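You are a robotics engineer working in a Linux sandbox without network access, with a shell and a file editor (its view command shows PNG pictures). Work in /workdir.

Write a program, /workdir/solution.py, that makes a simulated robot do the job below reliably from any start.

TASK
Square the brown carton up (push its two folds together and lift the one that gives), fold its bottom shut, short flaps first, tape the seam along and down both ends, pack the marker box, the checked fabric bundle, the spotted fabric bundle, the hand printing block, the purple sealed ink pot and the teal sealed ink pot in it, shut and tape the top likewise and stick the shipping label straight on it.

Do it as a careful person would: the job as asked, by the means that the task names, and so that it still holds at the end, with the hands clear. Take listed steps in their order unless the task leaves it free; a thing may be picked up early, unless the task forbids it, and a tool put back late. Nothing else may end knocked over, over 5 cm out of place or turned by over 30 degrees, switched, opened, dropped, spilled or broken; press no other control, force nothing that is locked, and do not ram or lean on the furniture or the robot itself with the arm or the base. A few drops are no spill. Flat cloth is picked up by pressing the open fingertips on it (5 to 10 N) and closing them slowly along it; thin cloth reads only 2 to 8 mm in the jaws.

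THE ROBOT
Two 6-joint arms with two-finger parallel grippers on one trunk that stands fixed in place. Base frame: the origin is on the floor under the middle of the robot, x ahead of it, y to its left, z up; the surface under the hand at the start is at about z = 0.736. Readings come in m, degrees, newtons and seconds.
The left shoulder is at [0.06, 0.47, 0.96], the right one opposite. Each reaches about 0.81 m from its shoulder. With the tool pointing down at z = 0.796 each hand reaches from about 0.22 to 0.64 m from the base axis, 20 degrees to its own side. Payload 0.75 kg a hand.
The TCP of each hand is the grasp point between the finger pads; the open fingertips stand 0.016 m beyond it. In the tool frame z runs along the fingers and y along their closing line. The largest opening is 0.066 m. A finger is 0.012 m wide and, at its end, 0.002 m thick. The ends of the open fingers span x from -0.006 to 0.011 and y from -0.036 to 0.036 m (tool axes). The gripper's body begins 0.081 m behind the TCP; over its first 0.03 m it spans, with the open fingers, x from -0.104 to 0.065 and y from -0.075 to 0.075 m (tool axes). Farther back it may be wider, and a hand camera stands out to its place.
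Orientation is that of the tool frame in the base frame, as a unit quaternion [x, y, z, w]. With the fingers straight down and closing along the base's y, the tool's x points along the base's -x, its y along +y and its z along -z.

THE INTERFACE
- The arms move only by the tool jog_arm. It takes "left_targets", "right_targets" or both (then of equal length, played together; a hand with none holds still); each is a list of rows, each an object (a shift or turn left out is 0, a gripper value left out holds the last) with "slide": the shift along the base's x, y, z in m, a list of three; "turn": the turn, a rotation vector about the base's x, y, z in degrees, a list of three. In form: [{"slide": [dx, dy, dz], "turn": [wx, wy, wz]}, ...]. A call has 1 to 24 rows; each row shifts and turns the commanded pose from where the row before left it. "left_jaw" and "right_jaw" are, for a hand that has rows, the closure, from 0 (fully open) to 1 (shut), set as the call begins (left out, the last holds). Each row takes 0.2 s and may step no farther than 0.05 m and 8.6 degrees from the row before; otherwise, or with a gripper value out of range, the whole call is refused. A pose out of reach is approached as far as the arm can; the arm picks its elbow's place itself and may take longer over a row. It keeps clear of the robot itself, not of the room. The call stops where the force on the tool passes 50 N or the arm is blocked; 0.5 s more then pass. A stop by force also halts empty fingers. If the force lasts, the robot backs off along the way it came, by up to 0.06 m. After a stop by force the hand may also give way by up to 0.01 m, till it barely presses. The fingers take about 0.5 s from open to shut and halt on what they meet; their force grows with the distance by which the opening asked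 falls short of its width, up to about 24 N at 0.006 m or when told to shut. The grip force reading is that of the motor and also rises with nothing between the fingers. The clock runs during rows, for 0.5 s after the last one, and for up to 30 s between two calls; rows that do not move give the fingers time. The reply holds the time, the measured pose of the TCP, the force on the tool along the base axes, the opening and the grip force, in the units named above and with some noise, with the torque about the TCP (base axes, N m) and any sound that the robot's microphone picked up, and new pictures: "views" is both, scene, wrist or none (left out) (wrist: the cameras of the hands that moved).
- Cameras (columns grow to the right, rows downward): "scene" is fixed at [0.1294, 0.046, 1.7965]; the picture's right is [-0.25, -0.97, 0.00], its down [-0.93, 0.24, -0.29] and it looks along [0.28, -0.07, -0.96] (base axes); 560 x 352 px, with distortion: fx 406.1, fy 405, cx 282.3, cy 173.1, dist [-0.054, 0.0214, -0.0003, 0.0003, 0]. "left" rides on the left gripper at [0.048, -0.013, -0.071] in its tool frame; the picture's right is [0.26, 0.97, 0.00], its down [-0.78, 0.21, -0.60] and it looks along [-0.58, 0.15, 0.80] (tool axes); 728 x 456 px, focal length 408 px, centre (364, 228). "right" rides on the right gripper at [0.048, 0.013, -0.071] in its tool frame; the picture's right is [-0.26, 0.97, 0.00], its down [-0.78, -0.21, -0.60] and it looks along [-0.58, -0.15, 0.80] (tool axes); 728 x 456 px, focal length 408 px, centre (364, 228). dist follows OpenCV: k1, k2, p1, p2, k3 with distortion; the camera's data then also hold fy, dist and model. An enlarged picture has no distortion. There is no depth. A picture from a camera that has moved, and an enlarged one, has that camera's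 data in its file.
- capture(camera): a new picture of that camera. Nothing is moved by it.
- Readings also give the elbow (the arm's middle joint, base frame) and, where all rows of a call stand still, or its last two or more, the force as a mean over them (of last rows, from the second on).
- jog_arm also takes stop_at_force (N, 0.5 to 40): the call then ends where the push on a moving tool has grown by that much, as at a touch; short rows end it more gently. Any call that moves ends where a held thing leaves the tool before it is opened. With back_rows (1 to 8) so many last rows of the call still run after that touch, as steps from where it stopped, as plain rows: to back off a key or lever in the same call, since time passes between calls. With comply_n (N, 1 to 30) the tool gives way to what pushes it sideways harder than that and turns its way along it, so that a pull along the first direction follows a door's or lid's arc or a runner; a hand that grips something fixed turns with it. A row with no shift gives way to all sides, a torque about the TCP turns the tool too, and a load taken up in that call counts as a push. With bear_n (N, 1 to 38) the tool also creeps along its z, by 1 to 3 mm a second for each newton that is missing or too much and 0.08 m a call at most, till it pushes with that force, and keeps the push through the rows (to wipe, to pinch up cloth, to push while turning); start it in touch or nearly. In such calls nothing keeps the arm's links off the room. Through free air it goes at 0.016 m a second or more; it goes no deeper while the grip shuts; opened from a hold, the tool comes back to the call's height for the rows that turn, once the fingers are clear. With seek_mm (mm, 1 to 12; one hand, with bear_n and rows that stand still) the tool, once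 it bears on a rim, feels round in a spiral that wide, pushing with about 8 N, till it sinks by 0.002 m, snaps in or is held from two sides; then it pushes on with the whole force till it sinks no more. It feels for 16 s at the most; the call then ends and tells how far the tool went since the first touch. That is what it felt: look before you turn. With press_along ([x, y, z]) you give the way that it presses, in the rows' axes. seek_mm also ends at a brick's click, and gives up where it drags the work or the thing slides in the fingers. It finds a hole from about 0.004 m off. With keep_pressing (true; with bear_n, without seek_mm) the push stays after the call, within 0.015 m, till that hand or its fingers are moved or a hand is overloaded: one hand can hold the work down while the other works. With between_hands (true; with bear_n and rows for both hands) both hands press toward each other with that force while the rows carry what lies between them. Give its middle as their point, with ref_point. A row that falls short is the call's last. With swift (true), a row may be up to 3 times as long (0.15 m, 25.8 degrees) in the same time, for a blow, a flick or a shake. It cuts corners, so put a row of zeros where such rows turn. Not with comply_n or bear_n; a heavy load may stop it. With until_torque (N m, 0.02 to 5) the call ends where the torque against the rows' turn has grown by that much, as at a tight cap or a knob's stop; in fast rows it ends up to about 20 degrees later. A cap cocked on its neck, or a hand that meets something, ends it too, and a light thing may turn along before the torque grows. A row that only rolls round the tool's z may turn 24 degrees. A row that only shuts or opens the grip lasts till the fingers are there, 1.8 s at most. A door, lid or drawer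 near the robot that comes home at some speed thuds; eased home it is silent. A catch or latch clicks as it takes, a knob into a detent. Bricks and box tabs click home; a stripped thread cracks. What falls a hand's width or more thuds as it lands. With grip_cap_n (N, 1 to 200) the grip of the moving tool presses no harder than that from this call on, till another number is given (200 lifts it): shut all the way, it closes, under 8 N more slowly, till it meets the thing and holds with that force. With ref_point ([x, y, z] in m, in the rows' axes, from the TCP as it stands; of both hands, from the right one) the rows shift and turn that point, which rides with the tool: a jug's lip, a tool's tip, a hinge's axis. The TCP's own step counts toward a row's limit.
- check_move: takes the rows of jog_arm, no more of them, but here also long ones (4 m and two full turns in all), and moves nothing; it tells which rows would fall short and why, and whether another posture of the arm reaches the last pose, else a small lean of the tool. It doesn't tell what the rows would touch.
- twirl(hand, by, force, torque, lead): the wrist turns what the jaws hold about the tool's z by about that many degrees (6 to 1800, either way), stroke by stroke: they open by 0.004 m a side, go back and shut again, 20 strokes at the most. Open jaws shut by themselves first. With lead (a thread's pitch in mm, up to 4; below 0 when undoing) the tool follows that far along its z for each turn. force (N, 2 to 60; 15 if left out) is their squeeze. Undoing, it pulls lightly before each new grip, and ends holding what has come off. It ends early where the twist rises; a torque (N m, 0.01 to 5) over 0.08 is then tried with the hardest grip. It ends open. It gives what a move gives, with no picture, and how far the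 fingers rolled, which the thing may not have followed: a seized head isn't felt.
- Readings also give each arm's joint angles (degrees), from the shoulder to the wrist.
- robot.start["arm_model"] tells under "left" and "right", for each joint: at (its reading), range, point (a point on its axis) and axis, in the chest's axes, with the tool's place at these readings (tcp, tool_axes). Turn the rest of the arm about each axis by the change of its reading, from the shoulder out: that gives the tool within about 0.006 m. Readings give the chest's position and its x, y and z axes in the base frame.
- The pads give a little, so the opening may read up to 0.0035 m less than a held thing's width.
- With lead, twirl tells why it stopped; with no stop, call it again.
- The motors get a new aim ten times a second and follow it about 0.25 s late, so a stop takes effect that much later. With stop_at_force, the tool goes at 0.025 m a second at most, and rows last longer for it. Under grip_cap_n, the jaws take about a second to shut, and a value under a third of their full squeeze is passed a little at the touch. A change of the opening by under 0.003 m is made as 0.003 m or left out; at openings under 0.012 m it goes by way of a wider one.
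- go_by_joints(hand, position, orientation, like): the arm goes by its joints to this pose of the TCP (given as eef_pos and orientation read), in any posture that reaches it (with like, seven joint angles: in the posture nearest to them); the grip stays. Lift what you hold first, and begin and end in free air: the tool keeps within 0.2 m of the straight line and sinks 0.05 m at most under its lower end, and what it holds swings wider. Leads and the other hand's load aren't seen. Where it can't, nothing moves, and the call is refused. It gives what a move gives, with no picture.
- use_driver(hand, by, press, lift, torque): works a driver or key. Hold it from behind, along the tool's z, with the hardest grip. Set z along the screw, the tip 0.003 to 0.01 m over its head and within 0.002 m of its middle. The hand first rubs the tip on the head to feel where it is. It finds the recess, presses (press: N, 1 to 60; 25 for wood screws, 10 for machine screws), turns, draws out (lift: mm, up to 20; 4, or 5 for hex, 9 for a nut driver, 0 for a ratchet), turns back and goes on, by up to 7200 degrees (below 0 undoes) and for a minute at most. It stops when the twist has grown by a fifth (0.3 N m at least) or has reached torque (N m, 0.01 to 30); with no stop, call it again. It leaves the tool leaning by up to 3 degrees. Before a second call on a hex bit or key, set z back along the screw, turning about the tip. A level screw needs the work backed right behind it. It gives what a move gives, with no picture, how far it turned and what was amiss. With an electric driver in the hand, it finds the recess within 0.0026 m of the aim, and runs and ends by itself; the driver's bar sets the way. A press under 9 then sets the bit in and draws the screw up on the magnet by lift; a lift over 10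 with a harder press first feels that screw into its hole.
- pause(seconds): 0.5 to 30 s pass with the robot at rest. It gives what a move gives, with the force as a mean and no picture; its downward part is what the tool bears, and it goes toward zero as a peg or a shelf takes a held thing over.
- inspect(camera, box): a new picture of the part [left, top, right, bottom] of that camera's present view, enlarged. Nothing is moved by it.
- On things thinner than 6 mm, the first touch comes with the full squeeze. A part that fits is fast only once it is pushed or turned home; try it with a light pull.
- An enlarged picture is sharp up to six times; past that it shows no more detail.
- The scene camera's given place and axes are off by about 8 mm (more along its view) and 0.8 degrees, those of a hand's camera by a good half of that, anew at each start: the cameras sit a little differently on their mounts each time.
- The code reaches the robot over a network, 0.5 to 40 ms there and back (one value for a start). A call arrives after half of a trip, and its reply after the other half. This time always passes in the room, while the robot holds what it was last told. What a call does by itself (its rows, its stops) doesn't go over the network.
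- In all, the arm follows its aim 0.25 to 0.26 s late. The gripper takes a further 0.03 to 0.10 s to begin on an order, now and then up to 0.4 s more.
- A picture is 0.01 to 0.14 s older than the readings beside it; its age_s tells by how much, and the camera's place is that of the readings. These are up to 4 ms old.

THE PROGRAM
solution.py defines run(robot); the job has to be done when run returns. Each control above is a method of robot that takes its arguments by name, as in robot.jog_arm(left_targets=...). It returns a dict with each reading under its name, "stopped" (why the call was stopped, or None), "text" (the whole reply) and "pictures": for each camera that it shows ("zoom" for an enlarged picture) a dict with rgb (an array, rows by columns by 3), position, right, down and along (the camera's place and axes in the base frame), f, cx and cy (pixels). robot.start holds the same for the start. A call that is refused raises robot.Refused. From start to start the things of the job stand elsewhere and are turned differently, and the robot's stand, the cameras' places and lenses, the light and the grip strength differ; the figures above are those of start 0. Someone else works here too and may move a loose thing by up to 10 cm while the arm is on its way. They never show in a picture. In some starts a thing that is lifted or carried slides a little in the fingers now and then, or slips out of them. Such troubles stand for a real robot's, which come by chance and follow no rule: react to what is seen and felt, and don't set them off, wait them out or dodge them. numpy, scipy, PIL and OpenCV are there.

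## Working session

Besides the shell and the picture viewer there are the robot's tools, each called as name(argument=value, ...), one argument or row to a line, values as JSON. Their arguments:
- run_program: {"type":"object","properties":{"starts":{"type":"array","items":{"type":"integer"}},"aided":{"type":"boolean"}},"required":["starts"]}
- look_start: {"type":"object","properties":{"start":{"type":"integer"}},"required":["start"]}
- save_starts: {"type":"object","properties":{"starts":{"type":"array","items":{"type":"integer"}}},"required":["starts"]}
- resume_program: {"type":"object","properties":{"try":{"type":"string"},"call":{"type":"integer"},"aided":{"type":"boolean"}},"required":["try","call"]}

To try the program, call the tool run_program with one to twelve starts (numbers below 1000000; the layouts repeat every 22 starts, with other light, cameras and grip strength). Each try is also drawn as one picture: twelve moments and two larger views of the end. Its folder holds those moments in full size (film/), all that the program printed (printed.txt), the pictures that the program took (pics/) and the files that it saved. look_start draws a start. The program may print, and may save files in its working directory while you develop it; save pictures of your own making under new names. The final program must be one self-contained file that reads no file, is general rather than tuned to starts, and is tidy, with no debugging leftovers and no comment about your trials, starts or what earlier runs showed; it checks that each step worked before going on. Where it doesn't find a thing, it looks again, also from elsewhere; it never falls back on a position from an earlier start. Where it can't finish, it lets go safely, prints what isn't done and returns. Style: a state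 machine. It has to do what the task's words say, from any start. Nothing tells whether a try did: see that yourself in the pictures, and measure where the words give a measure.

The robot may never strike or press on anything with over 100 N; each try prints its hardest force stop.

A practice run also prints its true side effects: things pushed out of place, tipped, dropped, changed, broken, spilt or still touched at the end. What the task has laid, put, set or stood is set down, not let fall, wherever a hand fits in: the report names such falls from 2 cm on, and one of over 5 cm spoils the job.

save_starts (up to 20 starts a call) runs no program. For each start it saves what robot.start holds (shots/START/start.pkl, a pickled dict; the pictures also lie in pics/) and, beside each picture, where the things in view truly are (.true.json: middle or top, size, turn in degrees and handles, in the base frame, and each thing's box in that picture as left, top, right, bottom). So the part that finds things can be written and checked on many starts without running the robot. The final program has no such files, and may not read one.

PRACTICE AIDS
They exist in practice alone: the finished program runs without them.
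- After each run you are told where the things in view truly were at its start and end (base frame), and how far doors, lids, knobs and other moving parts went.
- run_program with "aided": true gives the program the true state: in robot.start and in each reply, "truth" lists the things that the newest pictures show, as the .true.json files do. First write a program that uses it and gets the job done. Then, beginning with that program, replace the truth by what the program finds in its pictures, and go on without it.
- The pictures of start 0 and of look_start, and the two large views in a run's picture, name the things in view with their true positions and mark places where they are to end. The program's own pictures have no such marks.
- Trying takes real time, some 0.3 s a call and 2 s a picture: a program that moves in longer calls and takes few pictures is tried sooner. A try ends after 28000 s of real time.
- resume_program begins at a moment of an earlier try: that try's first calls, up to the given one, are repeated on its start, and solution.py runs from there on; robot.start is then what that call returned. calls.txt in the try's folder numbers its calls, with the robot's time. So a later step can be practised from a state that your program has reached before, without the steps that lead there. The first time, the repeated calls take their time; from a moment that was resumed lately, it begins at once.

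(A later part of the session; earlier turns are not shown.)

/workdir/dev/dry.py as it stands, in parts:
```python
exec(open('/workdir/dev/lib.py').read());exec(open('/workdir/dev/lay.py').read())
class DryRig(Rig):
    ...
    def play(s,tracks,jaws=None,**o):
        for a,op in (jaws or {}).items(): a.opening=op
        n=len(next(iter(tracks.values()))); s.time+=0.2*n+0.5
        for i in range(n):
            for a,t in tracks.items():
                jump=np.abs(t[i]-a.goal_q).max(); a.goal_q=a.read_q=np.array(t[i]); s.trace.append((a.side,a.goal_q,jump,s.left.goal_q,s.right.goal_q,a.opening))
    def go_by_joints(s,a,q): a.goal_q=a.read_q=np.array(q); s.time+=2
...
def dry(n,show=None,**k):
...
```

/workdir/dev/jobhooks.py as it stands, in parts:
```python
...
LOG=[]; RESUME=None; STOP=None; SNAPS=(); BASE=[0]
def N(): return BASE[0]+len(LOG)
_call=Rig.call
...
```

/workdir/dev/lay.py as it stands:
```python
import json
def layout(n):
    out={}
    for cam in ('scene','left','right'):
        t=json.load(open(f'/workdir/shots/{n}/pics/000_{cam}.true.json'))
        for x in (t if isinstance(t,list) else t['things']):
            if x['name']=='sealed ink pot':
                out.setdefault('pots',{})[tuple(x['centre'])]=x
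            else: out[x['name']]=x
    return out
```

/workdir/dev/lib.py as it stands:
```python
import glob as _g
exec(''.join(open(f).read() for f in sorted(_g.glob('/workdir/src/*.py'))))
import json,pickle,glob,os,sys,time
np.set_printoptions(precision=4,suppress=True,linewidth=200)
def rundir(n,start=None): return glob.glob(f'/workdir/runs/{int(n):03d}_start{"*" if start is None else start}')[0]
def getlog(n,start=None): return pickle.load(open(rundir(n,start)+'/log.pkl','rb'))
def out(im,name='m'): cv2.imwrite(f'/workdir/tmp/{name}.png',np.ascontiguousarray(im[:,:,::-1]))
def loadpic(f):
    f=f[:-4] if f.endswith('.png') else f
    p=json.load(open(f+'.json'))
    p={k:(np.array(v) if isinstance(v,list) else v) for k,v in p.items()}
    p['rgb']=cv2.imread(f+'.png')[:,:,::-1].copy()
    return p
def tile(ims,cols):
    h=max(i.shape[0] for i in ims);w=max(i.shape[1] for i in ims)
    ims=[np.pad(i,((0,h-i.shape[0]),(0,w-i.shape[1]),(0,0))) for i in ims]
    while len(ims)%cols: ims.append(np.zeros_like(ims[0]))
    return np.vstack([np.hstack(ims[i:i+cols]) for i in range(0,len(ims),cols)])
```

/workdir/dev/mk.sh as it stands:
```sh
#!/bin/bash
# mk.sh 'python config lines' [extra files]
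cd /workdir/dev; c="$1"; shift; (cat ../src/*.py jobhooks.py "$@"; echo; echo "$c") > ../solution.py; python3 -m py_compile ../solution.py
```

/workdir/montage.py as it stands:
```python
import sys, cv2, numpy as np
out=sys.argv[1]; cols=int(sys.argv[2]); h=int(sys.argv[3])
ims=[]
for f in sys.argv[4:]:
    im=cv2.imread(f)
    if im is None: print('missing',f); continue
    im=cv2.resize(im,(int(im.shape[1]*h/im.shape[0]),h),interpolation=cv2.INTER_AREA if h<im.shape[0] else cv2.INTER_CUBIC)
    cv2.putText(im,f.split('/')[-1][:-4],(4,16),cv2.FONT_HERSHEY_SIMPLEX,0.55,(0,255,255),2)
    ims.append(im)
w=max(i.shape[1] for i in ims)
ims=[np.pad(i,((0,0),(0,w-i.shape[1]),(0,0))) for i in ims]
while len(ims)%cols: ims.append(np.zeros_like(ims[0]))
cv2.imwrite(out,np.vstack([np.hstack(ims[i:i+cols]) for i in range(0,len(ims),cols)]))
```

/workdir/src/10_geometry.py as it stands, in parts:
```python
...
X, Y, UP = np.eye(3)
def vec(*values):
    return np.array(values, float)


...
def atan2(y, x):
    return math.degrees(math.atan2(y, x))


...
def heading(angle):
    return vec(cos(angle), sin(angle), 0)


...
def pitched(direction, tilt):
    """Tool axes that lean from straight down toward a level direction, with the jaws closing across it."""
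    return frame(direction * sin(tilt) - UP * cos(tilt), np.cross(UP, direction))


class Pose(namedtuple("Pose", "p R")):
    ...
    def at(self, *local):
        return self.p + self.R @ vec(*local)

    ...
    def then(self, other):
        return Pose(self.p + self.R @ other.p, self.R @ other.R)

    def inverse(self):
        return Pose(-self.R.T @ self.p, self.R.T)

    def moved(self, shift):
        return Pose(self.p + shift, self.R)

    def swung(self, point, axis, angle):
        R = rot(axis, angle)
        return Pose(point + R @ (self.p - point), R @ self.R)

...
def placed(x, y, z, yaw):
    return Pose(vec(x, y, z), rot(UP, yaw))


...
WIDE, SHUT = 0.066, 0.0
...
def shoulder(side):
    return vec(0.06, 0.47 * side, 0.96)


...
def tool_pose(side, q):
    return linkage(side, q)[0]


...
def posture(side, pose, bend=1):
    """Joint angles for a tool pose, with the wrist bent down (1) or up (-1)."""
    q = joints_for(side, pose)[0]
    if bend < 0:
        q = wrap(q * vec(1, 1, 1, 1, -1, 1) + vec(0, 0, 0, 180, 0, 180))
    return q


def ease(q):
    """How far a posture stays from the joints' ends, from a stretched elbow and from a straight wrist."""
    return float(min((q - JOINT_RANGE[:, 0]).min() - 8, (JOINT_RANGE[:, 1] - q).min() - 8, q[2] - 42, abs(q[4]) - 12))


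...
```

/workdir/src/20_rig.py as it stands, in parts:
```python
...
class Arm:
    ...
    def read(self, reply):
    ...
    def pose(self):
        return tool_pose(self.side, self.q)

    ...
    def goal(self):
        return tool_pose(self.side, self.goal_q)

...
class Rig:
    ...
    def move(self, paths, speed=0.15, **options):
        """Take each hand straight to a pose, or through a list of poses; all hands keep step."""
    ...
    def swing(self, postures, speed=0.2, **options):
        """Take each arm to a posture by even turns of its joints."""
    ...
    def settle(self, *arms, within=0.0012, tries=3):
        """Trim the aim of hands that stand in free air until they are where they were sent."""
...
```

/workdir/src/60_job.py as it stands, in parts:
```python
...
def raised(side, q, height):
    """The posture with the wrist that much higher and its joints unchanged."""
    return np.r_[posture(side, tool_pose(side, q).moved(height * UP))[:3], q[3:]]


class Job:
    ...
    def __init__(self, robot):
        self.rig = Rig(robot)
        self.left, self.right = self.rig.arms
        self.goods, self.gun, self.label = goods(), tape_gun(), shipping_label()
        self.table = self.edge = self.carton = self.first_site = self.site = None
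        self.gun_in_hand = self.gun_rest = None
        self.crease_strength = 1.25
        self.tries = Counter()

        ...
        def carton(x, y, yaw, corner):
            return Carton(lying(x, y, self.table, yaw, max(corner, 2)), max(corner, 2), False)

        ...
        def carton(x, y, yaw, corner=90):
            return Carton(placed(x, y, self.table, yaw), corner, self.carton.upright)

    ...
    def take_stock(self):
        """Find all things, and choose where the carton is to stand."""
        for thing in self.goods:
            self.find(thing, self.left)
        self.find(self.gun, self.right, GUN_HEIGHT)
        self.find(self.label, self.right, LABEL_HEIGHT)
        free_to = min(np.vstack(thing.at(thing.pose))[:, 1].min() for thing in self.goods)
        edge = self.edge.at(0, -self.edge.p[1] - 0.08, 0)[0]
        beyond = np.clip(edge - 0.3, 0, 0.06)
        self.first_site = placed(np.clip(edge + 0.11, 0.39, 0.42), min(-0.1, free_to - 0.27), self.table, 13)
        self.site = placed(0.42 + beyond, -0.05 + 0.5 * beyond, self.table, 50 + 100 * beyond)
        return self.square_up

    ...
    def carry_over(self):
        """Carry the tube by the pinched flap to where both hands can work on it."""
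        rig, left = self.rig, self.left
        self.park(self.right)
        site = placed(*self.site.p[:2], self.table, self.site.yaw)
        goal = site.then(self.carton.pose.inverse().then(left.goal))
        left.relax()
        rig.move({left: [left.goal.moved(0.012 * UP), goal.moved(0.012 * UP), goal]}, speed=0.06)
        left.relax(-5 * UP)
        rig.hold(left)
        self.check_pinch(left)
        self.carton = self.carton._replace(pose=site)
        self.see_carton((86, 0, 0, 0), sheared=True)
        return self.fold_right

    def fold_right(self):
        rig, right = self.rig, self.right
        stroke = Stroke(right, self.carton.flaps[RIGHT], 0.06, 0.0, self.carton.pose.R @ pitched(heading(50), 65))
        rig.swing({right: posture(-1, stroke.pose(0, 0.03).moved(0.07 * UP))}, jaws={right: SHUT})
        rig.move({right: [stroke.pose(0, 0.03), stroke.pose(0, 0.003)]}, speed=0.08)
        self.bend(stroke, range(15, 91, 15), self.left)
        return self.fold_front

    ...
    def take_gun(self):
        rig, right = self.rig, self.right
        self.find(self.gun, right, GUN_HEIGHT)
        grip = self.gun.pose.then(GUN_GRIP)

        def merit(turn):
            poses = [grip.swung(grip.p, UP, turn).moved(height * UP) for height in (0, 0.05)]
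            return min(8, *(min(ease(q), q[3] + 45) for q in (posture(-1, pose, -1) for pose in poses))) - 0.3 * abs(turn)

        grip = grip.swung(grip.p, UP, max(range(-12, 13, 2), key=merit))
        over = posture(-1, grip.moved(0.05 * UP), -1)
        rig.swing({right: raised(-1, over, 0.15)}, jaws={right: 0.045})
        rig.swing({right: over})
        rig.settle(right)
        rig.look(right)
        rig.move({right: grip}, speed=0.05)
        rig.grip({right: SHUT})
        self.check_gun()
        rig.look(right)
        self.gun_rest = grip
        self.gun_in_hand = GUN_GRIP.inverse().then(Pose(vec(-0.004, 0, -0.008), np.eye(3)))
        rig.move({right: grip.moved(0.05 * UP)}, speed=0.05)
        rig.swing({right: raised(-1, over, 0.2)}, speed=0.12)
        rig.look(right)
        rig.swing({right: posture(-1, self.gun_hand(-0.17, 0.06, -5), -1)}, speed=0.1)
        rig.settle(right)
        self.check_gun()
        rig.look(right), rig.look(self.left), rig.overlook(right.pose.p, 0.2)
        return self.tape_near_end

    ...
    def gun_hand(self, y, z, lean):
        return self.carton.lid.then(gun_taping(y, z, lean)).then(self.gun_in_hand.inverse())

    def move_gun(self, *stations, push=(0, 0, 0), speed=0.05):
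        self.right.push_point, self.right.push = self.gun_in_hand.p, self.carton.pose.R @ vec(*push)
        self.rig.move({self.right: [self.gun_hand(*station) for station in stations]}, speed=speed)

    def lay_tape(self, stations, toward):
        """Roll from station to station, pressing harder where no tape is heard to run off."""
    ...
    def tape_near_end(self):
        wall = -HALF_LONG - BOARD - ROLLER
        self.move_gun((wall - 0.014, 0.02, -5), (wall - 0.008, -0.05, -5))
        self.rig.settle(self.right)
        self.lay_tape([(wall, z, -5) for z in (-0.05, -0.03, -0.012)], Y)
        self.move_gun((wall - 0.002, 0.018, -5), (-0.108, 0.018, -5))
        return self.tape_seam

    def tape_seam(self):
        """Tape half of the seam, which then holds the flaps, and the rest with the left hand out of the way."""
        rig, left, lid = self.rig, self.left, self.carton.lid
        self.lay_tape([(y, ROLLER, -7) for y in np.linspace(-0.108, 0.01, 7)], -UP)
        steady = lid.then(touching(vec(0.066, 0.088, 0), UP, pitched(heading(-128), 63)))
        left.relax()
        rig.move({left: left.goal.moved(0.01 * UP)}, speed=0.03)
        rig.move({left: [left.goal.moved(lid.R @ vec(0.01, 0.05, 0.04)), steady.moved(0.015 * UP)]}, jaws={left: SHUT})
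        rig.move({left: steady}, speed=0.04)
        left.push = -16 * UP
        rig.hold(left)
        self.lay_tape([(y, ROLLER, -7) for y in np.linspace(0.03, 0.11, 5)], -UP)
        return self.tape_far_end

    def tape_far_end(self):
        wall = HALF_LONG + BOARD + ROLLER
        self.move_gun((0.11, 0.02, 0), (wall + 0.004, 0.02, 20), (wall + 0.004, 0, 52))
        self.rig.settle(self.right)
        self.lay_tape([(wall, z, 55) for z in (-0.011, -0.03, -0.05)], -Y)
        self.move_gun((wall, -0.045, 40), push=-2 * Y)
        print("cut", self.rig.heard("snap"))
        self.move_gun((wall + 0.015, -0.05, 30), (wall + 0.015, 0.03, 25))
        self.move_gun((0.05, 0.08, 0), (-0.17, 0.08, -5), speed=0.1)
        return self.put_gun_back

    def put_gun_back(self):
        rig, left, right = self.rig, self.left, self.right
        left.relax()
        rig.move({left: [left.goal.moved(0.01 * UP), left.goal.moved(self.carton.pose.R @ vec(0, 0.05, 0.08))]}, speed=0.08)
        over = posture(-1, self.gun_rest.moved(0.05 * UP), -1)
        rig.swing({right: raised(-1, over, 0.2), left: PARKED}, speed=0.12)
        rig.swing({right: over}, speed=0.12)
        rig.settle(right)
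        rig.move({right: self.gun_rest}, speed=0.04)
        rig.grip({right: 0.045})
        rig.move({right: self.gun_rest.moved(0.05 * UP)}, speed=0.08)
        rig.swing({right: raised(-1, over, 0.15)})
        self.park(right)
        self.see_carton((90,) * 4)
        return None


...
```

```bash
cd /workdir; cat > dev/ed.py <<'E'
def sub(p,a,b,count=1):
    p='/workdir/'+p if '/' in p else [f for f in __import__('glob').glob('/workdir/src/*.py') if p in f][0]
    s=open(p).read(); assert a in s,('missing',a[:70]); assert count!=1 or s.count(a)==1,('many',a[:70]); open(p,'w').write(s.replace(a,b))
def span(p,a,b,new):
    p='/workdir/'+p if '/' in p else [f for f in __import__('glob').glob('/workdir/src/*.py') if p in f][0]
    s=open(p).read(); i=s.index(a); j=s.index(b,i) if b else len(s); open(p,'w').write(s[:i]+new+s[j:])
E
python3 - <<'E'
exec(open('/workdir/dev/ed.py').read())
span('60_',"        beyond = np.clip","        return self.square_up",'''        self.first_site = placed(np.clip(edge + 0.11, 0.39, 0.41), min(-0.1, free_to - 0.27), self.table, 13)
        ahead = np.clip(edge + 0.12, 0.41, 0.45) - shoulder(-1)[0]
        self.sites = []
        for reach in (0.548, 0.575):
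            aside = min(math.sqrt(reach ** 2 - ahead ** 2), 0.43)
            self.sites.append(placed(*(shoulder(-1)[:2] + (ahead, aside)), self.table, atan2(aside, ahead)))
''')
sub('60_',"self.first_site = self.site = None","self.first_site = self.sites = None")
sub('60_',"        site = placed(*self.site.p[:2], self.table, self.site.yaw)\n","        site = self.sites[0]\n")
sub('60_','''pitched(heading(50), 65))
        rig.swing({right: posture(-1, stroke.pose(0, 0.03).moved(0.07 * UP))}, jaws={right: SHUT})
        rig.move({right: [stroke.pose(0, 0.03), stroke''','''pitched(heading(50), 65))
        rig.swing({right: posture(-1, stroke.pose(0, 0.02).moved(self.carton.pose.R @ vec(-0.05, -0.02, 0.03)))}, jaws={right: SHUT})
        rig.move({right: [stroke.pose(0, 0.02), stroke''')
span('60_',"        def merit(turn):","        rig.swing({right: raised(-1, over, 0.15)}, jaws",'''        def merit(option):
            turn, bend = option
            postures = [posture(-1, grip.swung(grip.p, UP, turn).moved(height * UP), bend) for height in (0, 0.05)]
            return min(6, *(min(ease(q), 110 - abs(q[3] - 30)) for q in postures)) - 0.3 * abs(turn)

        turn, bend = max(itertools.product(range(-12, 13, 2), (1, -1)), key=merit)
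        grip = grip.swung(grip.p, UP, turn)
        over = posture(-1, grip.moved(0.05 * UP), bend)
''')
sub('60_',"self.gun_rest = grip\n","self.gun_rest = over\n")
sub('60_',"posture(-1, self.gun_hand(-0.17, 0.06, -5), -1)","posture(-1, self.gun_hand(-0.17, 0.02, 0))")
sub('60_','''        over = posture(-1, self.gun_rest.moved(0.05 * UP), -1)
''','''        over = self.gun_rest
''')
sub('60_',"rig.move({right: self.gun_rest}, speed=0.04)","rig.move({right: right.goal.moved(-0.05 * UP)}, speed=0.04)")
sub('60_',"rig.move({right: self.gun_rest.moved(0.05 * UP)}, speed=0.08)","rig.move({right: right.goal.moved(0.05 * UP)}, speed=0.08)")
sub('60_',"pitched(heading(-128), 63)","pitched(heading(-150), 42)")
sub('60_',"self.move_gun((wall - 0.014, 0.02, -5), (wall","self.move_gun((wall - 0.016, 0, -5), (wall")
sub('60_','''        self.lay_tape([(y, ROLLER, -7) for y in np.linspace(0.03, 0.11, 5)], -UP)
''','''        self.move_gun((0.01, 0.04, -7))
        self.flip_wrist(self.gun_hand(0.01, 0.04, 14))
        self.move_gun((0.02, 0.016, 14))
        self.lay_tape([(y, ROLLER, 14) for y in np.linspace(0.03, 0.11, 5)], -UP)
''')
sub('60_','''    def tape_far_end(self):''','''    def flip_wrist(self, goal):
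        """Bend the right wrist the other way while the roller stays put; its joints cannot roll the whole seam."""
        right, roller = self.right, self.gun_in_hand.p
        start, end = right.goal_q, posture(-1, goal, -1)
        roll = (start[3] + start[5] + end[3] + end[5]) / 2
        wrists = np.vstack([np.linspace(start[3:], (start[3], 9, roll - start[3]), 9),
                            np.linspace((end[3], -9, roll - end[3]), end[3:], 9)])
        track = [np.r_[optimize.least_squares(lambda q: tool_pose(-1, np.r_[q, wrist]).at(*roller) - goal.at(*roller),
                                              start[:3]).x, wrist] for wrist in wrists]
        self.rig.play({right: track[:9]})
        self.rig.go_by_joints(right, track[9])
        self.rig.play({right: track[9:]})
        self.rig.settle(right)
        self.flip = track

    def tape_far_end(self):''')
sub('60_',"self.move_gun((0.11, 0.02, 0), (wall + 0.004, 0.02, 20)","self.move_gun((0.11, 0.02, 14), (wall + 0.004, 0.02, 25)")
sub('60_',"self.move_gun((0.05, 0.08, 0), (-0.17, 0.08, -5), speed=0.1)","self.move_gun((0.08, 0.1, 14), speed=0.1)")
E
cat > tmp/a.py <<'E'
exec(open('/workdir/dev/dry.py').read())
S=('fold_right','take_gun','tape_near_end','tape_seam','tape_far_end','put_gun_back')
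j=dry(0,S); dry(13,S,edge=0.36)
for q in [j.flip[0]]+list(np.linspace(j.flip[8],j.flip[9],7))+[j.flip[-1]]:
    G=j.carton.lid.inverse().then(tool_pose(-1,q).then(j.gun_in_hand)); print(q.round(),(G.p*1000).round(),G.R[:,0].round(2))
E
python3 tmp/a.py | grep -v '^5 \|span'
```

```text
0 fold_right     t=103 | L q2 104 q4 23 rng 55 jump 0 | R q2 70 q4 66 rng 27 jump 5
0 take_gun       t=162 | R q2 71 q4 13 rng 26 jump 8
0 tape_near_end  t=169 | R q2 72 q4 39 rng 28 jump 2
0 tape_seam      t=196 | L q2 84 q4 33 rng 46 jump 17 | R q2 77 q4 9 rng 8 jump 4
cut True
0 tape_far_end   t=210 | R q2 57 q4 48 rng 20 jump 3
0 put_gun_back   t=234 | L q2 92 q4 54 rng 26 jump 2 | R q2 64 q4 14 rng 24 jump 8
13 fold_right     t=102 | L q2 88 q4 27 rng 46 jump 0 | R q2 70 q4 66 rng 27 jump 5
13 take_gun       t=161 | R q2 69 q4 12 rng 26 jump 8
13 tape_near_end  t=168 | R q2 71 q4 39 rng 27 jump 2
13 tape_seam      t=195 | L q2 66 q4 41 rng 34 jump 14 | R q2 76 q4 9 rng 7 jump 5
cut True
13 tape_far_end   t=210 | R q2 56 q4 49 rng 20 jump 3
13 put_gun_back   t=233 | L q2 67 q4 67 rng 26 jump 2 | R q2 62 q4 14 rng 24 jump 8
[ 42.   7.  81.  17.  42. 167.] [-0. 10. 40.] [-0.    0.12 -0.99]
[ 47.  -8. 111.  17.   9. 159.] [-0. 10. 40.] [ 0.31 -0.04 -0.95]
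[ 48.  -8. 111.  40.   6. 136.] [15. 21. 58.] [ 0.38 -0.03 -0.92]
[ 48.  -9. 111.  64.   3. 112.] [27. 20. 72.] [ 0.43 -0.04 -0.9 ]
[ 49.  -9. 111.  88.   0.  88.] [33. 11. 78.] [ 0.45 -0.06 -0.89]
[ 49.  -9. 111. 112.  -3.  65.] [29.  1. 73.] [ 0.43 -0.09 -0.9 ]
[ 50.  -9. 111. 135.  -6.  41.] [17. -1. 58.] [ 0.38 -0.1  -0.92]
[ 51.  -9. 111. 159.  -9.  17.] [-0. 10. 40.] [ 0.31 -0.08 -0.95]
[ 57.   7.  80. 159. -44.   9.] [-0. 10. 40.] [ 0.   -0.24 -0.97]
```

```bash
cd /workdir; python3 - <<'E'
exec(open('/workdir/dev/ed.py').read())
sub('60_',"(start[3], 9, roll","(start[3], 7, roll"); sub('60_',"(end[3], -9, roll","(end[3], -7, roll")
sub('dev/jobhooks.py',"def N(): return","import builtins\ndef print(*a,**k):\n    with open('dev.txt','a') as f: builtins.print(*a,file=f,**k)\ndef N(): return")
E
dev/mk.sh "SNAPS='all'"
```

```text
(no output)
```

run_program(
  starts=[0,3,4,9,10,13],
  aided=true,
)

```text
start 0: the program ran to its end; ended at 139 s after 107 calls; force stops 0; side effects: kit carton back bottom is still touched; kit carton right bottom is still touched; picture: runs/071_start0/film.png
truly, at the start (base frame, m): brown carton middle [0.433, 0.046, 0.738], turned -90.0 degrees; marker box middle [0.609, 0.271, 0.746], turned -94.0 degrees; brown carton inside top [0.388, 0.047, 0.824], turned -90.0 degrees; checked fabric bundle middle [0.354, 0.337, 0.752], turned -85.0 degrees; spotted fabric bundle middle [0.499, 0.336, 0.752], turned -85.0 degrees; hand printing block middle [0.509, 0.236, 0.757], turned -82.0 degrees; sealed ink pot middle [0.329, 0.237, 0.756], turned -70.0 degrees; sealed ink pot middle [0.419, 0.237, 0.756], turned -70.0 degrees; shipping label middle [0.425, -0.494, 0.811], turned -90.0 degrees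; brown carton back bottom flap middle [0.338, -0.123, 0.747], turned to 0.0 degrees (shut 90.0, open 0.0); brown carton front bottom flap middle [0.339, 0.047, 0.738], turned to 0.0 degrees (shut 90.0, open 0.0); brown carton left bottom flap middle [0.343, 0.082, 0.744], turned to 0.0 degrees (shut 90.0, open 0.0); brown carton back wall middle [0.432, -0.123, 0.747], turned to 178.0 degrees (shut 90.0, open 0.0); tissue paper pack middle [0.555, 0.531, 0.751], turned -88.0 degrees; brown carton left wall middle [0.433, 0.082, 0.744], turned to 2.0 degrees (shut 90.0, open 0.0); brown carton back top flap middle [0.526, -0.124, 0.747], turned to 0.0 degrees (shut 90.0, open 0.0)
truly, at the end (base frame, m): brown carton middle [0.342, 0.039, 0.872], turned -77.0 degrees; marker box middle [0.609, 0.271, 0.746], turned -94.0 degrees; brown carton inside top [0.426, 0.059, 0.917], turned -77.0 degrees; checked fabric bundle middle [0.354, 0.337, 0.752], turned -85.0 degrees; spotted fabric bundle middle [0.499, 0.336, 0.752], turned -85.0 degrees; hand printing block middle [0.509, 0.236, 0.757], turned -82.0 degrees; sealed ink pot middle [0.329, 0.237, 0.756], turned -70.0 degrees; sealed ink pot middle [0.419, 0.237, 0.756], turned -70.0 degrees; shipping label middle [0.425, -0.494, 0.811], turned -90.0 degrees; brown carton back bottom flap middle [0.473, -0.072, 0.966], turned to 1.1 degrees (shut 90.0, open 0.0); brown carton right bottom flap middle [0.431, -0.138, 0.962], turned to -4.9 degrees (shut 90.0, open 0.0); brown carton back wall middle [0.473, -0.072, 0.872], turned to 144.3 degrees (shut 90.0, open 0.0); brown carton right wall middle [0.434, -0.135, 0.872], turned to 35.7 degrees (shut 90.0, open 0.0); brown carton right top flap middle [0.434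, -0.134, 0.782], turned to 1.2 degrees (shut 90.0, open 0.0); brown carton back top flap middle [0.474, -0.072, 0.778], turned to -0.3 degrees (shut 90.0, open 0.0); brown carton front bottom flap middle [0.342, 0.039, 0.966], turned to 0.2 degrees (shut 90.0, open 0.0)
truly, parts that move: brown carton back bottom flap turns from 90 (shut) to 0 (open) degrees: 0 at the start, -12.3 to 1.2 on the way, 1.1 at the end; brown carton front bottom flap turns from 90 (shut) to 0 (open) degrees: 0 at the start, 0 to 0.2 on the way, 0.2 at the end; brown carton left bottom flap turns from 90 (shut) to 0 (open) degrees: 0 at the start, 0 to 0 on the way, 0 at the end; brown carton back wall turns from 90 (shut) to 0 (open) degrees: 178 at the start, 53.7 to 178 on the way, 144.3 at the end; brown carton left wall turns from 90 (shut) to 0 (open) degrees: 2 at the start, 2 to 126.3 on the way, 36 at the end; brown carton back top flap turns from 90 (shut) to 0 (open) degrees: 0 at the start, -0.9 to 0 on the way, -0.3 at the end; brown carton front top flap turns from 90 (shut) to 0 (open) degrees: 0 at the start, 0 to 0 on the way, 0 at the end; brown carton right wall turns from 90 (shut) to 0 (open) degrees: 2 at the start, 2 to 126.3 on the way, 35.7 at the end

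start 3: the program ran to its end; ended at 142 s after 111 calls; force stops 0; side effects: kit carton back bottom is still touched; kit carton right bottom is still touched; picture: runs/071_start3/film.png
truly, at the start (base frame, m): brown carton middle [0.456, 0.062, 0.742], turned -102.0 degrees; marker box middle [0.657, 0.293, 0.751], turned -104.0 degrees; brown carton inside top [0.412, 0.071, 0.829], turned -102.0 degrees; checked fabric bundle middle [0.325, 0.412, 0.757], turned -70.0 degrees; spotted fabric bundle middle [0.51, 0.44, 0.757], turned -100.0 degrees; hand printing block middle [0.497, 0.31, 0.762], turned -96.0 degrees; sealed ink pot middle [0.335, 0.31, 0.761], turned -51.0 degrees; sealed ink pot middle [0.427, 0.311, 0.761], turned -79.0 degrees; shipping label middle [0.462, -0.485, 0.816], turned -81.0 degrees; brown carton back bottom flap middle [0.33, -0.085, 0.752], turned to 0.0 degrees (shut 90.0, open 0.0); brown carton back wall middle [0.421, -0.104, 0.752], turned to 178.0 degrees (shut 90.0, open 0.0); brown carton front bottom flap middle [0.364, 0.081, 0.742], turned to 0.0 degrees (shut 90.0, open 0.0); brown carton left bottom flap middle [0.375, 0.115, 0.749], turned to 0.0 degrees (shut 90.0, open 0.0); brown carton left wall middle [0.463, 0.097, 0.749], turned to 2.0 degrees (shut 90.0, open 0.0); brown carton back top flap middle [0.513, -0.123, 0.752], turned to 0.0 degrees (shut 90.0, open 0.0); brown carton front top flap middle [0.548, 0.043, 0.742], turned to 0.0 degrees (shut 90.0, open 0.0)
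truly, at the end (base frame, m): brown carton middle [0.406, 0.077, 0.873], turned -78.0 degrees; marker box middle [0.657, 0.293, 0.751], turned -104.0 degrees; brown carton inside top [0.484, 0.094, 0.928], turned -78.0 degrees; checked fabric bundle middle [0.325, 0.412, 0.757], turned -70.0 degrees; spotted fabric bundle middle [0.51, 0.44, 0.757], turned -100.0 degrees; hand printing block middle [0.497, 0.31, 0.762], turned -96.0 degrees; sealed ink pot middle [0.335, 0.31, 0.761], turned -51.0 degrees; sealed ink pot middle [0.427, 0.311, 0.761], turned -79.0 degrees; shipping label middle [0.462, -0.485, 0.816], turned -81.0 degrees; brown carton right bottom flap middle [0.451, -0.123, 0.963], turned to -4.3 degrees (shut 90.0, open 0.0); brown carton back bottom flap middle [0.471, -0.08, 0.97], turned to -7.7 degrees (shut 90.0, open 0.0); brown carton right wall middle [0.465, -0.119, 0.874], turned to 11.3 degrees (shut 90.0, open 0.0); brown carton back wall middle [0.477, -0.078, 0.877], turned to 168.7 degrees (shut 90.0, open 0.0); brown carton right top flap middle [0.477, -0.116, 0.785], turned to 1.5 degrees (shut 90.0, open 0.0); brown carton back top flap middle [0.489, -0.075, 0.784], turned to -1.3 degrees (shut 90.0, open 0.0); brown carton front bottom flap middle [0.394, 0.074, 0.966], turned to 0.1 degrees (shut 90.0, open 0.0)
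truly, parts that move: brown carton back bottom flap turns from 90 (shut) to 0 (open) degrees: 0 at the start, -18.5 to 0 on the way, -7.7 at the end; brown carton back wall turns from 90 (shut) to 0 (open) degrees: 178 at the start, 57.7 to 178 on the way, 168.7 at the end; brown carton front bottom flap turns from 90 (shut) to 0 (open) degrees: 0 at the start, 0 to 0.1 on the way, 0.1 at the end; brown carton left bottom flap turns from 90 (shut) to 0 (open) degrees: 0 at the start, 0 to 0.1 on the way, 0.1 at the end; brown carton left wall turns from 90 (shut) to 0 (open) degrees: 2 at the start, 2 to 122.3 on the way, 32.4 at the end; brown carton back top flap turns from 90 (shut) to 0 (open) degrees: 0 at the start, -1.4 to 0 on the way, -1.3 at the end; brown carton front top flap turns from 90 (shut) to 0 (open) degrees: 0 at the start, 0 to 0 on the way, 0 at the end; brown carton right top flap turns from 90 (shut) to 0 (open) degrees: -0 at the start, -0 to 3.3 on the way, 1.5 at the end

start 4: the program ran to its end; ended at 96 s after 83 calls; force stops 0; side effects: none; picture: runs/071_start4/film.png
truly, at the start (base frame, m): brown carton middle [0.362, 0.085, 0.733], turned -79.0 degrees; marker box middle [0.574, 0.275, 0.741], turned -74.0 degrees; brown carton inside top [0.318, 0.076, 0.82], turned -79.0 degrees; checked fabric bundle middle [0.327, 0.349, 0.747], turned -76.0 degrees; spotted fabric bundle middle [0.5, 0.399, 0.747], turned -63.0 degrees; hand printing block middle [0.457, 0.276, 0.753], turned -64.0 degrees; sealed ink pot middle [0.289, 0.257, 0.752], turned -59.0 degrees; sealed ink pot middle [0.383, 0.287, 0.752], turned -81.0 degrees; shipping label middle [0.523, -0.508, 0.807], turned -67.0 degrees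; brown carton back wall middle [0.396, -0.082, 0.743], turned to 178.0 degrees (shut 90.0, open 0.0); brown carton back bottom flap middle [0.304, -0.1, 0.743], turned to 0.0 degrees (shut 90.0, open 0.0); brown carton back top flap middle [0.488, -0.063, 0.743], turned to 0.0 degrees (shut 90.0, open 0.0); brown carton front bottom flap middle [0.27, 0.066, 0.733], turned to 0.0 degrees (shut 90.0, open 0.0); brown carton left wall middle [0.355, 0.119, 0.74], turned to 2.0 degrees (shut 90.0, open 0.0); brown carton left bottom flap middle [0.267, 0.101, 0.74], turned to 0.0 degrees (shut 90.0, open 0.0); brown carton front top flap middle [0.454, 0.103, 0.733], turned to 0.0 degrees (shut 90.0, open 0.0)
truly, at the end (base frame, m): brown carton middle [0.362, 0.072, 0.733], turned -77.0 degrees; marker box middle [0.574, 0.275, 0.741], turned -74.0 degrees; brown carton inside top [0.318, 0.062, 0.82], turned -77.0 degrees; checked fabric bundle middle [0.327, 0.349, 0.747], turned -76.0 degrees; spotted fabric bundle middle [0.5, 0.399, 0.747], turned -63.0 degrees; hand printing block middle [0.457, 0.276, 0.753], turned -64.0 degrees; sealed ink pot middle [0.289, 0.257, 0.752], turned -59.0 degrees; sealed ink pot middle [0.383, 0.287, 0.752], turned -81.0 degrees; shipping label middle [0.523, -0.508, 0.807], turned -67.0 degrees; brown carton back wall middle [0.399, -0.094, 0.743], turned to 178.0 degrees (shut 90.0, open 0.0); brown carton left wall middle [0.354, 0.106, 0.74], turned to 2.0 degrees (shut 90.0, open 0.0); brown carton back bottom flap middle [0.308, -0.114, 0.743], turned to 0.0 degrees (shut 90.0, open 0.0); brown carton left bottom flap middle [0.266, 0.086, 0.74], turned to 0.0 degrees (shut 90.0, open 0.0); brown carton left top flap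 middle [0.442, 0.126, 0.74], turned to 0.0 degrees (shut 90.0, open 0.0); brown carton back top flap middle [0.491, -0.073, 0.743], turned to 0.0 degrees (shut 90.0, open 0.0); brown carton front bottom flap middle [0.27, 0.051, 0.733], turned to -0.0 degrees (shut 90.0, open 0.0)
truly, parts that move: brown carton back wall turns from 90 (shut) to 0 (open) degrees: 178 at the start, 178 to 178 on the way, 178 at the end; brown carton back bottom flap turns from 90 (shut) to 0 (open) degrees: 0 at the start, 0 to 0 on the way, 0 at the end; brown carton back top flap turns from 90 (shut) to 0 (open) degrees: 0 at the start, 0 to 0 on the way, 0 at the end; brown carton front bottom flap turns from 90 (shut) to 0 (open) degrees: 0 at the start, 0 to 0 on the way, -0 at the end; brown carton left wall turns from 90 (shut) to 0 (open) degrees: 2 at the start, 2 to 2 on the way, 2 at the end; brown carton left bottom flap turns from 90 (shut) to 0 (open) degrees: 0 at the start, 0 to 0 on the way, 0 at the end; brown carton front top flap turns from 90 (shut) to 0 (open) degrees: 0 at the start, 0 to 0 on the way, 0 at the end; brown carton left top flap turns from 90 (shut) to 0 (open) degrees: 0 at the start, 0 to 0 on the way, 0 at the end

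start 9: the program ran to its end; ended at 83 s after 68 calls; force stops 1, the hardest at 52 N; side effects: none; picture: runs/071_start9/film.png
truly, at the start (base frame, m): brown carton middle [0.428, 0.06, 0.734], turned -74.0 degrees; marker box middle [0.641, 0.184, 0.742], turned -106.0 degrees; brown carton inside top [0.385, 0.047, 0.821], turned -74.0 degrees; checked fabric bundle middle [0.391, 0.367, 0.748], turned -77.0 degrees; spotted fabric bundle middle [0.526, 0.357, 0.748], turned -89.0 degrees; hand printing block middle [0.56, 0.285, 0.754], turned -92.0 degrees; sealed ink pot middle [0.359, 0.244, 0.753], turned -59.0 degrees; sealed ink pot middle [0.433, 0.259, 0.753], turned -68.0 degrees; shipping label middle [0.428, -0.524, 0.807], turned -76.0 degrees; brown carton back bottom flap middle [0.386, -0.129, 0.744], turned to 0.0 degrees (shut 90.0, open 0.0); brown carton front bottom flap middle [0.338, 0.034, 0.734], turned to 0.0 degrees (shut 90.0, open 0.0); brown carton left bottom flap middle [0.332, 0.068, 0.741], turned to 0.0 degrees (shut 90.0, open 0.0); brown carton back wall middle [0.476, -0.103, 0.744], turned to 178.0 degrees (shut 90.0, open 0.0); brown carton left wall middle [0.418, 0.094, 0.741], turned to 2.0 degrees (shut 90.0, open 0.0); brown carton back top flap middle [0.566, -0.076, 0.744], turned to 0.0 degrees (shut 90.0, open 0.0); brown carton front top flap middle [0.518, 0.087, 0.734], turned to 0.0 degrees (shut 90.0, open 0.0)
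truly, at the end (base frame, m): brown carton middle [0.428, 0.06, 0.734], turned -74.0 degrees; marker box middle [0.641, 0.184, 0.742], turned -106.0 degrees; brown carton inside top [0.385, 0.047, 0.821], turned -74.0 degrees; checked fabric bundle middle [0.391, 0.367, 0.748], turned -77.0 degrees; spotted fabric bundle middle [0.526, 0.357, 0.748], turned -89.0 degrees; hand printing block middle [0.56, 0.285, 0.754], turned -92.0 degrees; sealed ink pot middle [0.359, 0.244, 0.753], turned -59.0 degrees; sealed ink pot middle [0.433, 0.259, 0.753], turned -68.0 degrees; shipping label middle [0.428, -0.524, 0.807], turned -76.0 degrees; brown carton left wall middle [0.418, 0.094, 0.741], turned to 2.0 degrees (shut 90.0, open 0.0); brown carton back wall middle [0.476, -0.103, 0.744], turned to 178.0 degrees (shut 90.0, open 0.0); red tape gun middle [0.502, -0.294, 0.761], turned 0.0 degrees; brown carton left bottom flap middle [0.332, 0.068, 0.741], turned to 0.0 degrees (shut 90.0, open 0.0); brown carton left top flap middle [0.505, 0.119, 0.741], turned to 0.0 degrees (shut 90.0, open 0.0); brown carton back top flap middle [0.566, -0.076, 0.744], turned to 0.0 degrees (shut 90.0, open 0.0); brown carton back bottom flap middle [0.386, -0.129, 0.744], turned to 0.0 degrees (shut 90.0, open 0.0)
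truly, parts that move: brown carton back bottom flap turns from 90 (shut) to 0 (open) degrees: 0 at the start, 0 to 0 on the way, 0 at the end; brown carton front bottom flap turns from 90 (shut) to 0 (open) degrees: 0 at the start, 0 to 0 on the way, 0 at the end; brown carton left bottom flap turns from 90 (shut) to 0 (open) degrees: 0 at the start, 0 to 0 on the way, 0 at the end; brown carton back wall turns from 90 (shut) to 0 (open) degrees: 178 at the start, 178 to 178 on the way, 178 at the end; brown carton left wall turns from 90 (shut) to 0 (open) degrees: 2 at the start, 2 to 2 on the way, 2 at the end; brown carton back top flap turns from 90 (shut) to 0 (open) degrees: 0 at the start, 0 to 0 on the way, 0 at the end; brown carton front top flap turns from 90 (shut) to 0 (open) degrees: 0 at the start, 0 to 0 on the way, 0 at the end; brown carton left top flap turns from 90 (shut) to 0 (open) degrees: 0 at the start, 0 to 0 on the way, 0 at the end

start 10: the program ran to its end; ended at 91 s after 77 calls; force stops 0; side effects: kit carton is still touched; kit carton back is still touched; kit carton left is still touched; picture: runs/071_start10/film.png
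truly, at the start (base frame, m): brown carton middle [0.443, 0.031, 0.739], turned -107.0 degrees; marker box middle [0.637, 0.218, 0.747], turned -102.0 degrees; brown carton inside top [0.4, 0.044, 0.826], turned -107.0 degrees; checked fabric bundle middle [0.402, 0.354, 0.753], turned -82.0 degrees; spotted fabric bundle middle [0.523, 0.313, 0.753], turned -118.0 degrees; hand printing block middle [0.521, 0.216, 0.759], turned -76.0 degrees; sealed ink pot middle [0.352, 0.238, 0.758], turned -95.0 degrees; sealed ink pot middle [0.438, 0.216, 0.758], turned -79.0 degrees; shipping label middle [0.402, -0.558, 0.812], turned -87.0 degrees; brown carton back bottom flap middle [0.304, -0.105, 0.749], turned to 0.0 degrees (shut 90.0, open 0.0); brown carton back wall middle [0.394, -0.132, 0.749], turned to 178.0 degrees (shut 90.0, open 0.0); brown carton front bottom flap middle [0.353, 0.058, 0.739], turned to 0.0 degrees (shut 90.0, open 0.0); brown carton back top flap middle [0.484, -0.159, 0.749], turned to 0.0 degrees (shut 90.0, open 0.0); brown carton left bottom flap middle [0.367, 0.09, 0.746], turned to 0.0 degrees (shut 90.0, open 0.0); brown carton left wall middle [0.453, 0.064, 0.746], turned to 2.0 degrees (shut 90.0, open 0.0); brown carton front top flap middle [0.533, 0.004, 0.739], turned to 0.0 degrees (shut 90.0, open 0.0)
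truly, at the end (base frame, m): brown carton middle [0.444, 0.031, 0.739], turned -107.0 degrees; marker box middle [0.637, 0.218, 0.747], turned -102.0 degrees; brown carton inside top [0.401, 0.043, 0.826], turned -107.0 degrees; checked fabric bundle middle [0.402, 0.354, 0.753], turned -82.0 degrees; spotted fabric bundle middle [0.523, 0.313, 0.753], turned -118.0 degrees; hand printing block middle [0.521, 0.216, 0.759], turned -76.0 degrees; sealed ink pot middle [0.352, 0.238, 0.758], turned -95.0 degrees; sealed ink pot middle [0.438, 0.216, 0.758], turned -79.0 degrees; shipping label middle [0.402, -0.558, 0.812], turned -87.0 degrees; brown carton left wall middle [0.454, 0.064, 0.746], turned to 2.0 degrees (shut 90.0, open 0.0); brown carton back wall middle [0.395, -0.132, 0.749], turned to 178.0 degrees (shut 90.0, open 0.0); brown carton left top flap middle [0.54, 0.039, 0.746], turned to 0.0 degrees (shut 90.0, open 0.0); brown carton left bottom flap middle [0.368, 0.09, 0.746], turned to 0.0 degrees (shut 90.0, open 0.0); brown carton back top flap middle [0.485, -0.159, 0.749], turned to 0.0 degrees (shut 90.0, open 0.0); brown carton front top flap middle [0.534, 0.004, 0.739], turned to 0.0 degrees (shut 90.0, open 0.0); brown carton back bottom flap middle [0.305, -0.105, 0.749], turned to 0.0 degrees (shut 90.0, open 0.0)
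truly, parts that move: brown carton back bottom flap turns from 90 (shut) to 0 (open) degrees: 0 at the start, 0 to 0 on the way, 0 at the end; brown carton back wall turns from 90 (shut) to 0 (open) degrees: 178 at the start, 178 to 178 on the way, 178 at the end; brown carton front bottom flap turns from 90 (shut) to 0 (open) degrees: 0 at the start, 0 to 0 on the way, 0 at the end; brown carton back top flap turns from 90 (shut) to 0 (open) degrees: 0 at the start, 0 to 0 on the way, 0 at the end; brown carton left bottom flap turns from 90 (shut) to 0 (open) degrees: 0 at the start, 0 to 0 on the way, 0 at the end; brown carton left wall turns from 90 (shut) to 0 (open) degrees: 2 at the start, 2 to 2 on the way, 2 at the end; brown carton front top flap turns from 90 (shut) to 0 (open) degrees: 0 at the start, 0 to 0 on the way, 0 at the end; brown carton right top flap turns from 90 (shut) to 0 (open) degrees: -0 at the start, -0 to -0 on the way, -0 at the end

start 13: the program ran to its end; ended at 140 s after 111 calls; force stops 0; side effects: kit carton back bottom is still touched; kit carton right bottom is still touched; picture: runs/071_start13/film.png
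truly, at the start (base frame, m): brown carton middle [0.461, 0.088, 0.744], turned -82.0 degrees; marker box middle [0.685, 0.385, 0.752], turned -125.0 degrees; brown carton inside top [0.417, 0.082, 0.831], turned -82.0 degrees; checked fabric bundle middle [0.4, 0.452, 0.758], turned -44.0 degrees; spotted fabric bundle middle [0.533, 0.433, 0.758], turned -87.0 degrees; hand printing block middle [0.588, 0.298, 0.764], turned -86.0 degrees; sealed ink pot middle [0.398, 0.33, 0.763], turned -79.0 degrees; sealed ink pot middle [0.473, 0.328, 0.763], turned -64.0 degrees; shipping label middle [0.616, -0.44, 0.817], turned -111.0 degrees; brown carton back bottom flap middle [0.393, -0.094, 0.754], turned to 0.0 degrees (shut 90.0, open 0.0); brown carton front bottom flap middle [0.369, 0.074, 0.744], turned to 0.0 degrees (shut 90.0, open 0.0); brown carton left bottom flap middle [0.367, 0.11, 0.751], turned to 0.0 degrees (shut 90.0, open 0.0); brown carton left wall middle [0.456, 0.123, 0.751], turned to 2.0 degrees (shut 90.0, open 0.0); brown carton back wall middle [0.486, -0.08, 0.754], turned to 178.0 degrees (shut 90.0, open 0.0); brown carton left top flap middle [0.545, 0.136, 0.751], turned to 0.0 degrees (shut 90.0, open 0.0); brown carton front top flap middle [0.554, 0.102, 0.744], turned to 0.0 degrees (shut 90.0, open 0.0)
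truly, at the end (base frame, m): brown carton middle [0.4, 0.057, 0.88], turned -78.0 degrees; marker box middle [0.685, 0.385, 0.752], turned -125.0 degrees; brown carton inside top [0.484, 0.075, 0.927], turned -78.0 degrees; checked fabric bundle middle [0.4, 0.452, 0.758], turned -44.0 degrees; spotted fabric bundle middle [0.533, 0.433, 0.758], turned -87.0 degrees; hand printing block middle [0.588, 0.298, 0.764], turned -86.0 degrees; sealed ink pot middle [0.398, 0.33, 0.763], turned -79.0 degrees; sealed ink pot middle [0.473, 0.328, 0.763], turned -64.0 degrees; shipping label middle [0.616, -0.44, 0.817], turned -111.0 degrees; brown carton right bottom flap middle [0.467, -0.135, 0.968], turned to -7.1 degrees (shut 90.0, open 0.0); brown carton back bottom flap middle [0.498, -0.083, 0.974], turned to 0.6 degrees (shut 90.0, open 0.0); brown carton right wall middle [0.474, -0.131, 0.878], turned to 22.6 degrees (shut 90.0, open 0.0); brown carton back wall middle [0.501, -0.081, 0.88], turned to 157.4 degrees (shut 90.0, open 0.0); brown carton right top flap middle [0.478, -0.128, 0.788], turned to 1.3 degrees (shut 90.0, open 0.0); brown carton back top flap middle [0.505, -0.079, 0.786], turned to -0.5 degrees (shut 90.0, open 0.0); brown carton front bottom flap middle [0.398, 0.055, 0.974], turned to 0.6 degrees (shut 90.0, open 0.0)
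truly, parts that move: brown carton back bottom flap turns from 90 (shut) to 0 (open) degrees: 0 at the start, -12.3 to 0.6 on the way, 0.6 at the end; brown carton front bottom flap turns from 90 (shut) to 0 (open) degrees: 0 at the start, 0 to 0.8 on the way, 0.6 at the end; brown carton left bottom flap turns from 90 (shut) to 0 (open) degrees: 0 at the start, 0 to 0.2 on the way, 0.2 at the end; brown carton left wall turns from 90 (shut) to 0 (open) degrees: 2 at the start, 2 to 112.1 on the way, 35.8 at the end; brown carton back wall turns from 90 (shut) to 0 (open) degrees: 178 at the start, 67.9 to 178 on the way, 157.4 at the end; brown carton left top flap turns from 90 (shut) to 0 (open) degrees: 0 at the start, 0 to 0.1 on the way, 0.1 at the end; brown carton front top flap turns from 90 (shut) to 0 (open) degrees: 0 at the start, 0 to 0 on the way, 0 at the end; brown carton back top flap turns from 90 (shut) to 0 (open) degrees: 0 at the start, -0.5 to 0 on the way, -0.5 at the end
```

```bash
cd /workdir; for s in 0 3 4 9 10 13; do echo "--- $s"; grep -v '^==' runs/071_start$s/dev.txt | cut -c1-170; done; python3 montage.py tmp/m.png 3 300 $(for s in 0 3 4 9 10 13; do ls runs/071_start$s/s*.png | tail -1; done)
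```

```text
--- 0
       
       
   61  seen [ 0.565 -0.04 ] -0 th 2/None err [-3.  0. -2.] -0.5 t0 
   table seen 0.7347 felt 0.7362 0.7356 edge 0.250 -0
spans 0.40977779614402854 [0.4091 0.4091 0.4087 0.4074 0.4056 0.404 ]
span 0.20137795636503847
   90  seen [ 0.577 -0.019] 3 th 36/None err [-3. -1. -0.] 0.2 t0 
       
   106  seen [ 0.407 -0.017] 14 th 35/36 err [-1.  0. -0.] 0.6 t90 rb-5
stand_up: the carton is not as it should be
       rb-5
end 107
--- 3
       
       
   61  seen [ 0.572 -0.052] -12 th 2/None err [ 1. -2. -1.] -0.3 t0 
   table seen 0.7392 felt 0.7400 0.7416 edge 0.276 4
spans 0.4067867119306523 [0.4065 0.4064 0.4054 0.4039 0.402  0.3999]
span 0.20718403036190583
   94  seen [ 0.59  -0.044] 0 th 32/None err [ 2. -2.  1.] 0.1 t0 
       
   110  seen [ 0.389 -0.014] 12 th 48/11 err [-93. -49.   4.] 0.2 t83 rb-4 bb-8
stand_up: the carton is not as it should be
       rb-4 bb-8
end 111
--- 4
       
       
   61  seen [0.507 0.029] 12 th 2/None err [-5. -0. -3.] 0.8 t0 
   table seen 0.7284 felt 0.7299 0.7331 edge 0.249 6
spans 0.36191916258925844 [0.3308 0.3307 0.3296 0.3417 0.353  0.3608]
square_up: the folds did not give
       
end 83
--- 9
       
       
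   61  seen [0.578 0.012] 16 th 2/None err [-5. -5. -2.] 0.3 t0 
67 STOPPED stopped in row 3 (right hand): the force on the tool passed its limit at 52 N (the readings are from
square_up: stopped in row 3 (right hand): the force on the tool passed its limit at 52 N (the readings are from after the stop); the commanded pose is now the measured on
       
end 68
--- 10
       
       
   61  seen [ 0.547 -0.096] -17 th 2/None err [-0. -5. -3.] -0.3 t0 
   table seen 0.7344 felt 0.7372 0.7368 edge 0.255 -5
76 STOPPED stopped in row 1 (left hand): the arm was blocked (hand on something outside); the commanded pose is
square_up: stopped in row 1 (left hand): the arm was blocked (hand on something outside); the commanded pose is now the measured one
       
end 77
--- 13
       
       
   61  seen [0.611 0.028] 9 th 2/None err [ 3.  3. -0.] 1.1 t0 
   table seen 0.7420 felt 0.7428 0.7425 edge 0.355 7
spans 0.40878006692066915 [0.4088 0.4082 0.4076 0.4065 0.4041 0.4021]
span 0.23799014180586628
   94  seen [ 0.585 -0.023] 0 th 39/None err [0. 0. 0.] 1.2 t0 
       
   110  seen [0.415 0.022] 14 th 42/23 err [-57.  12.  -1.] 2.2 t88 rb-7
stand_up: the carton is not as it should be
       rb-7
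end 111
```

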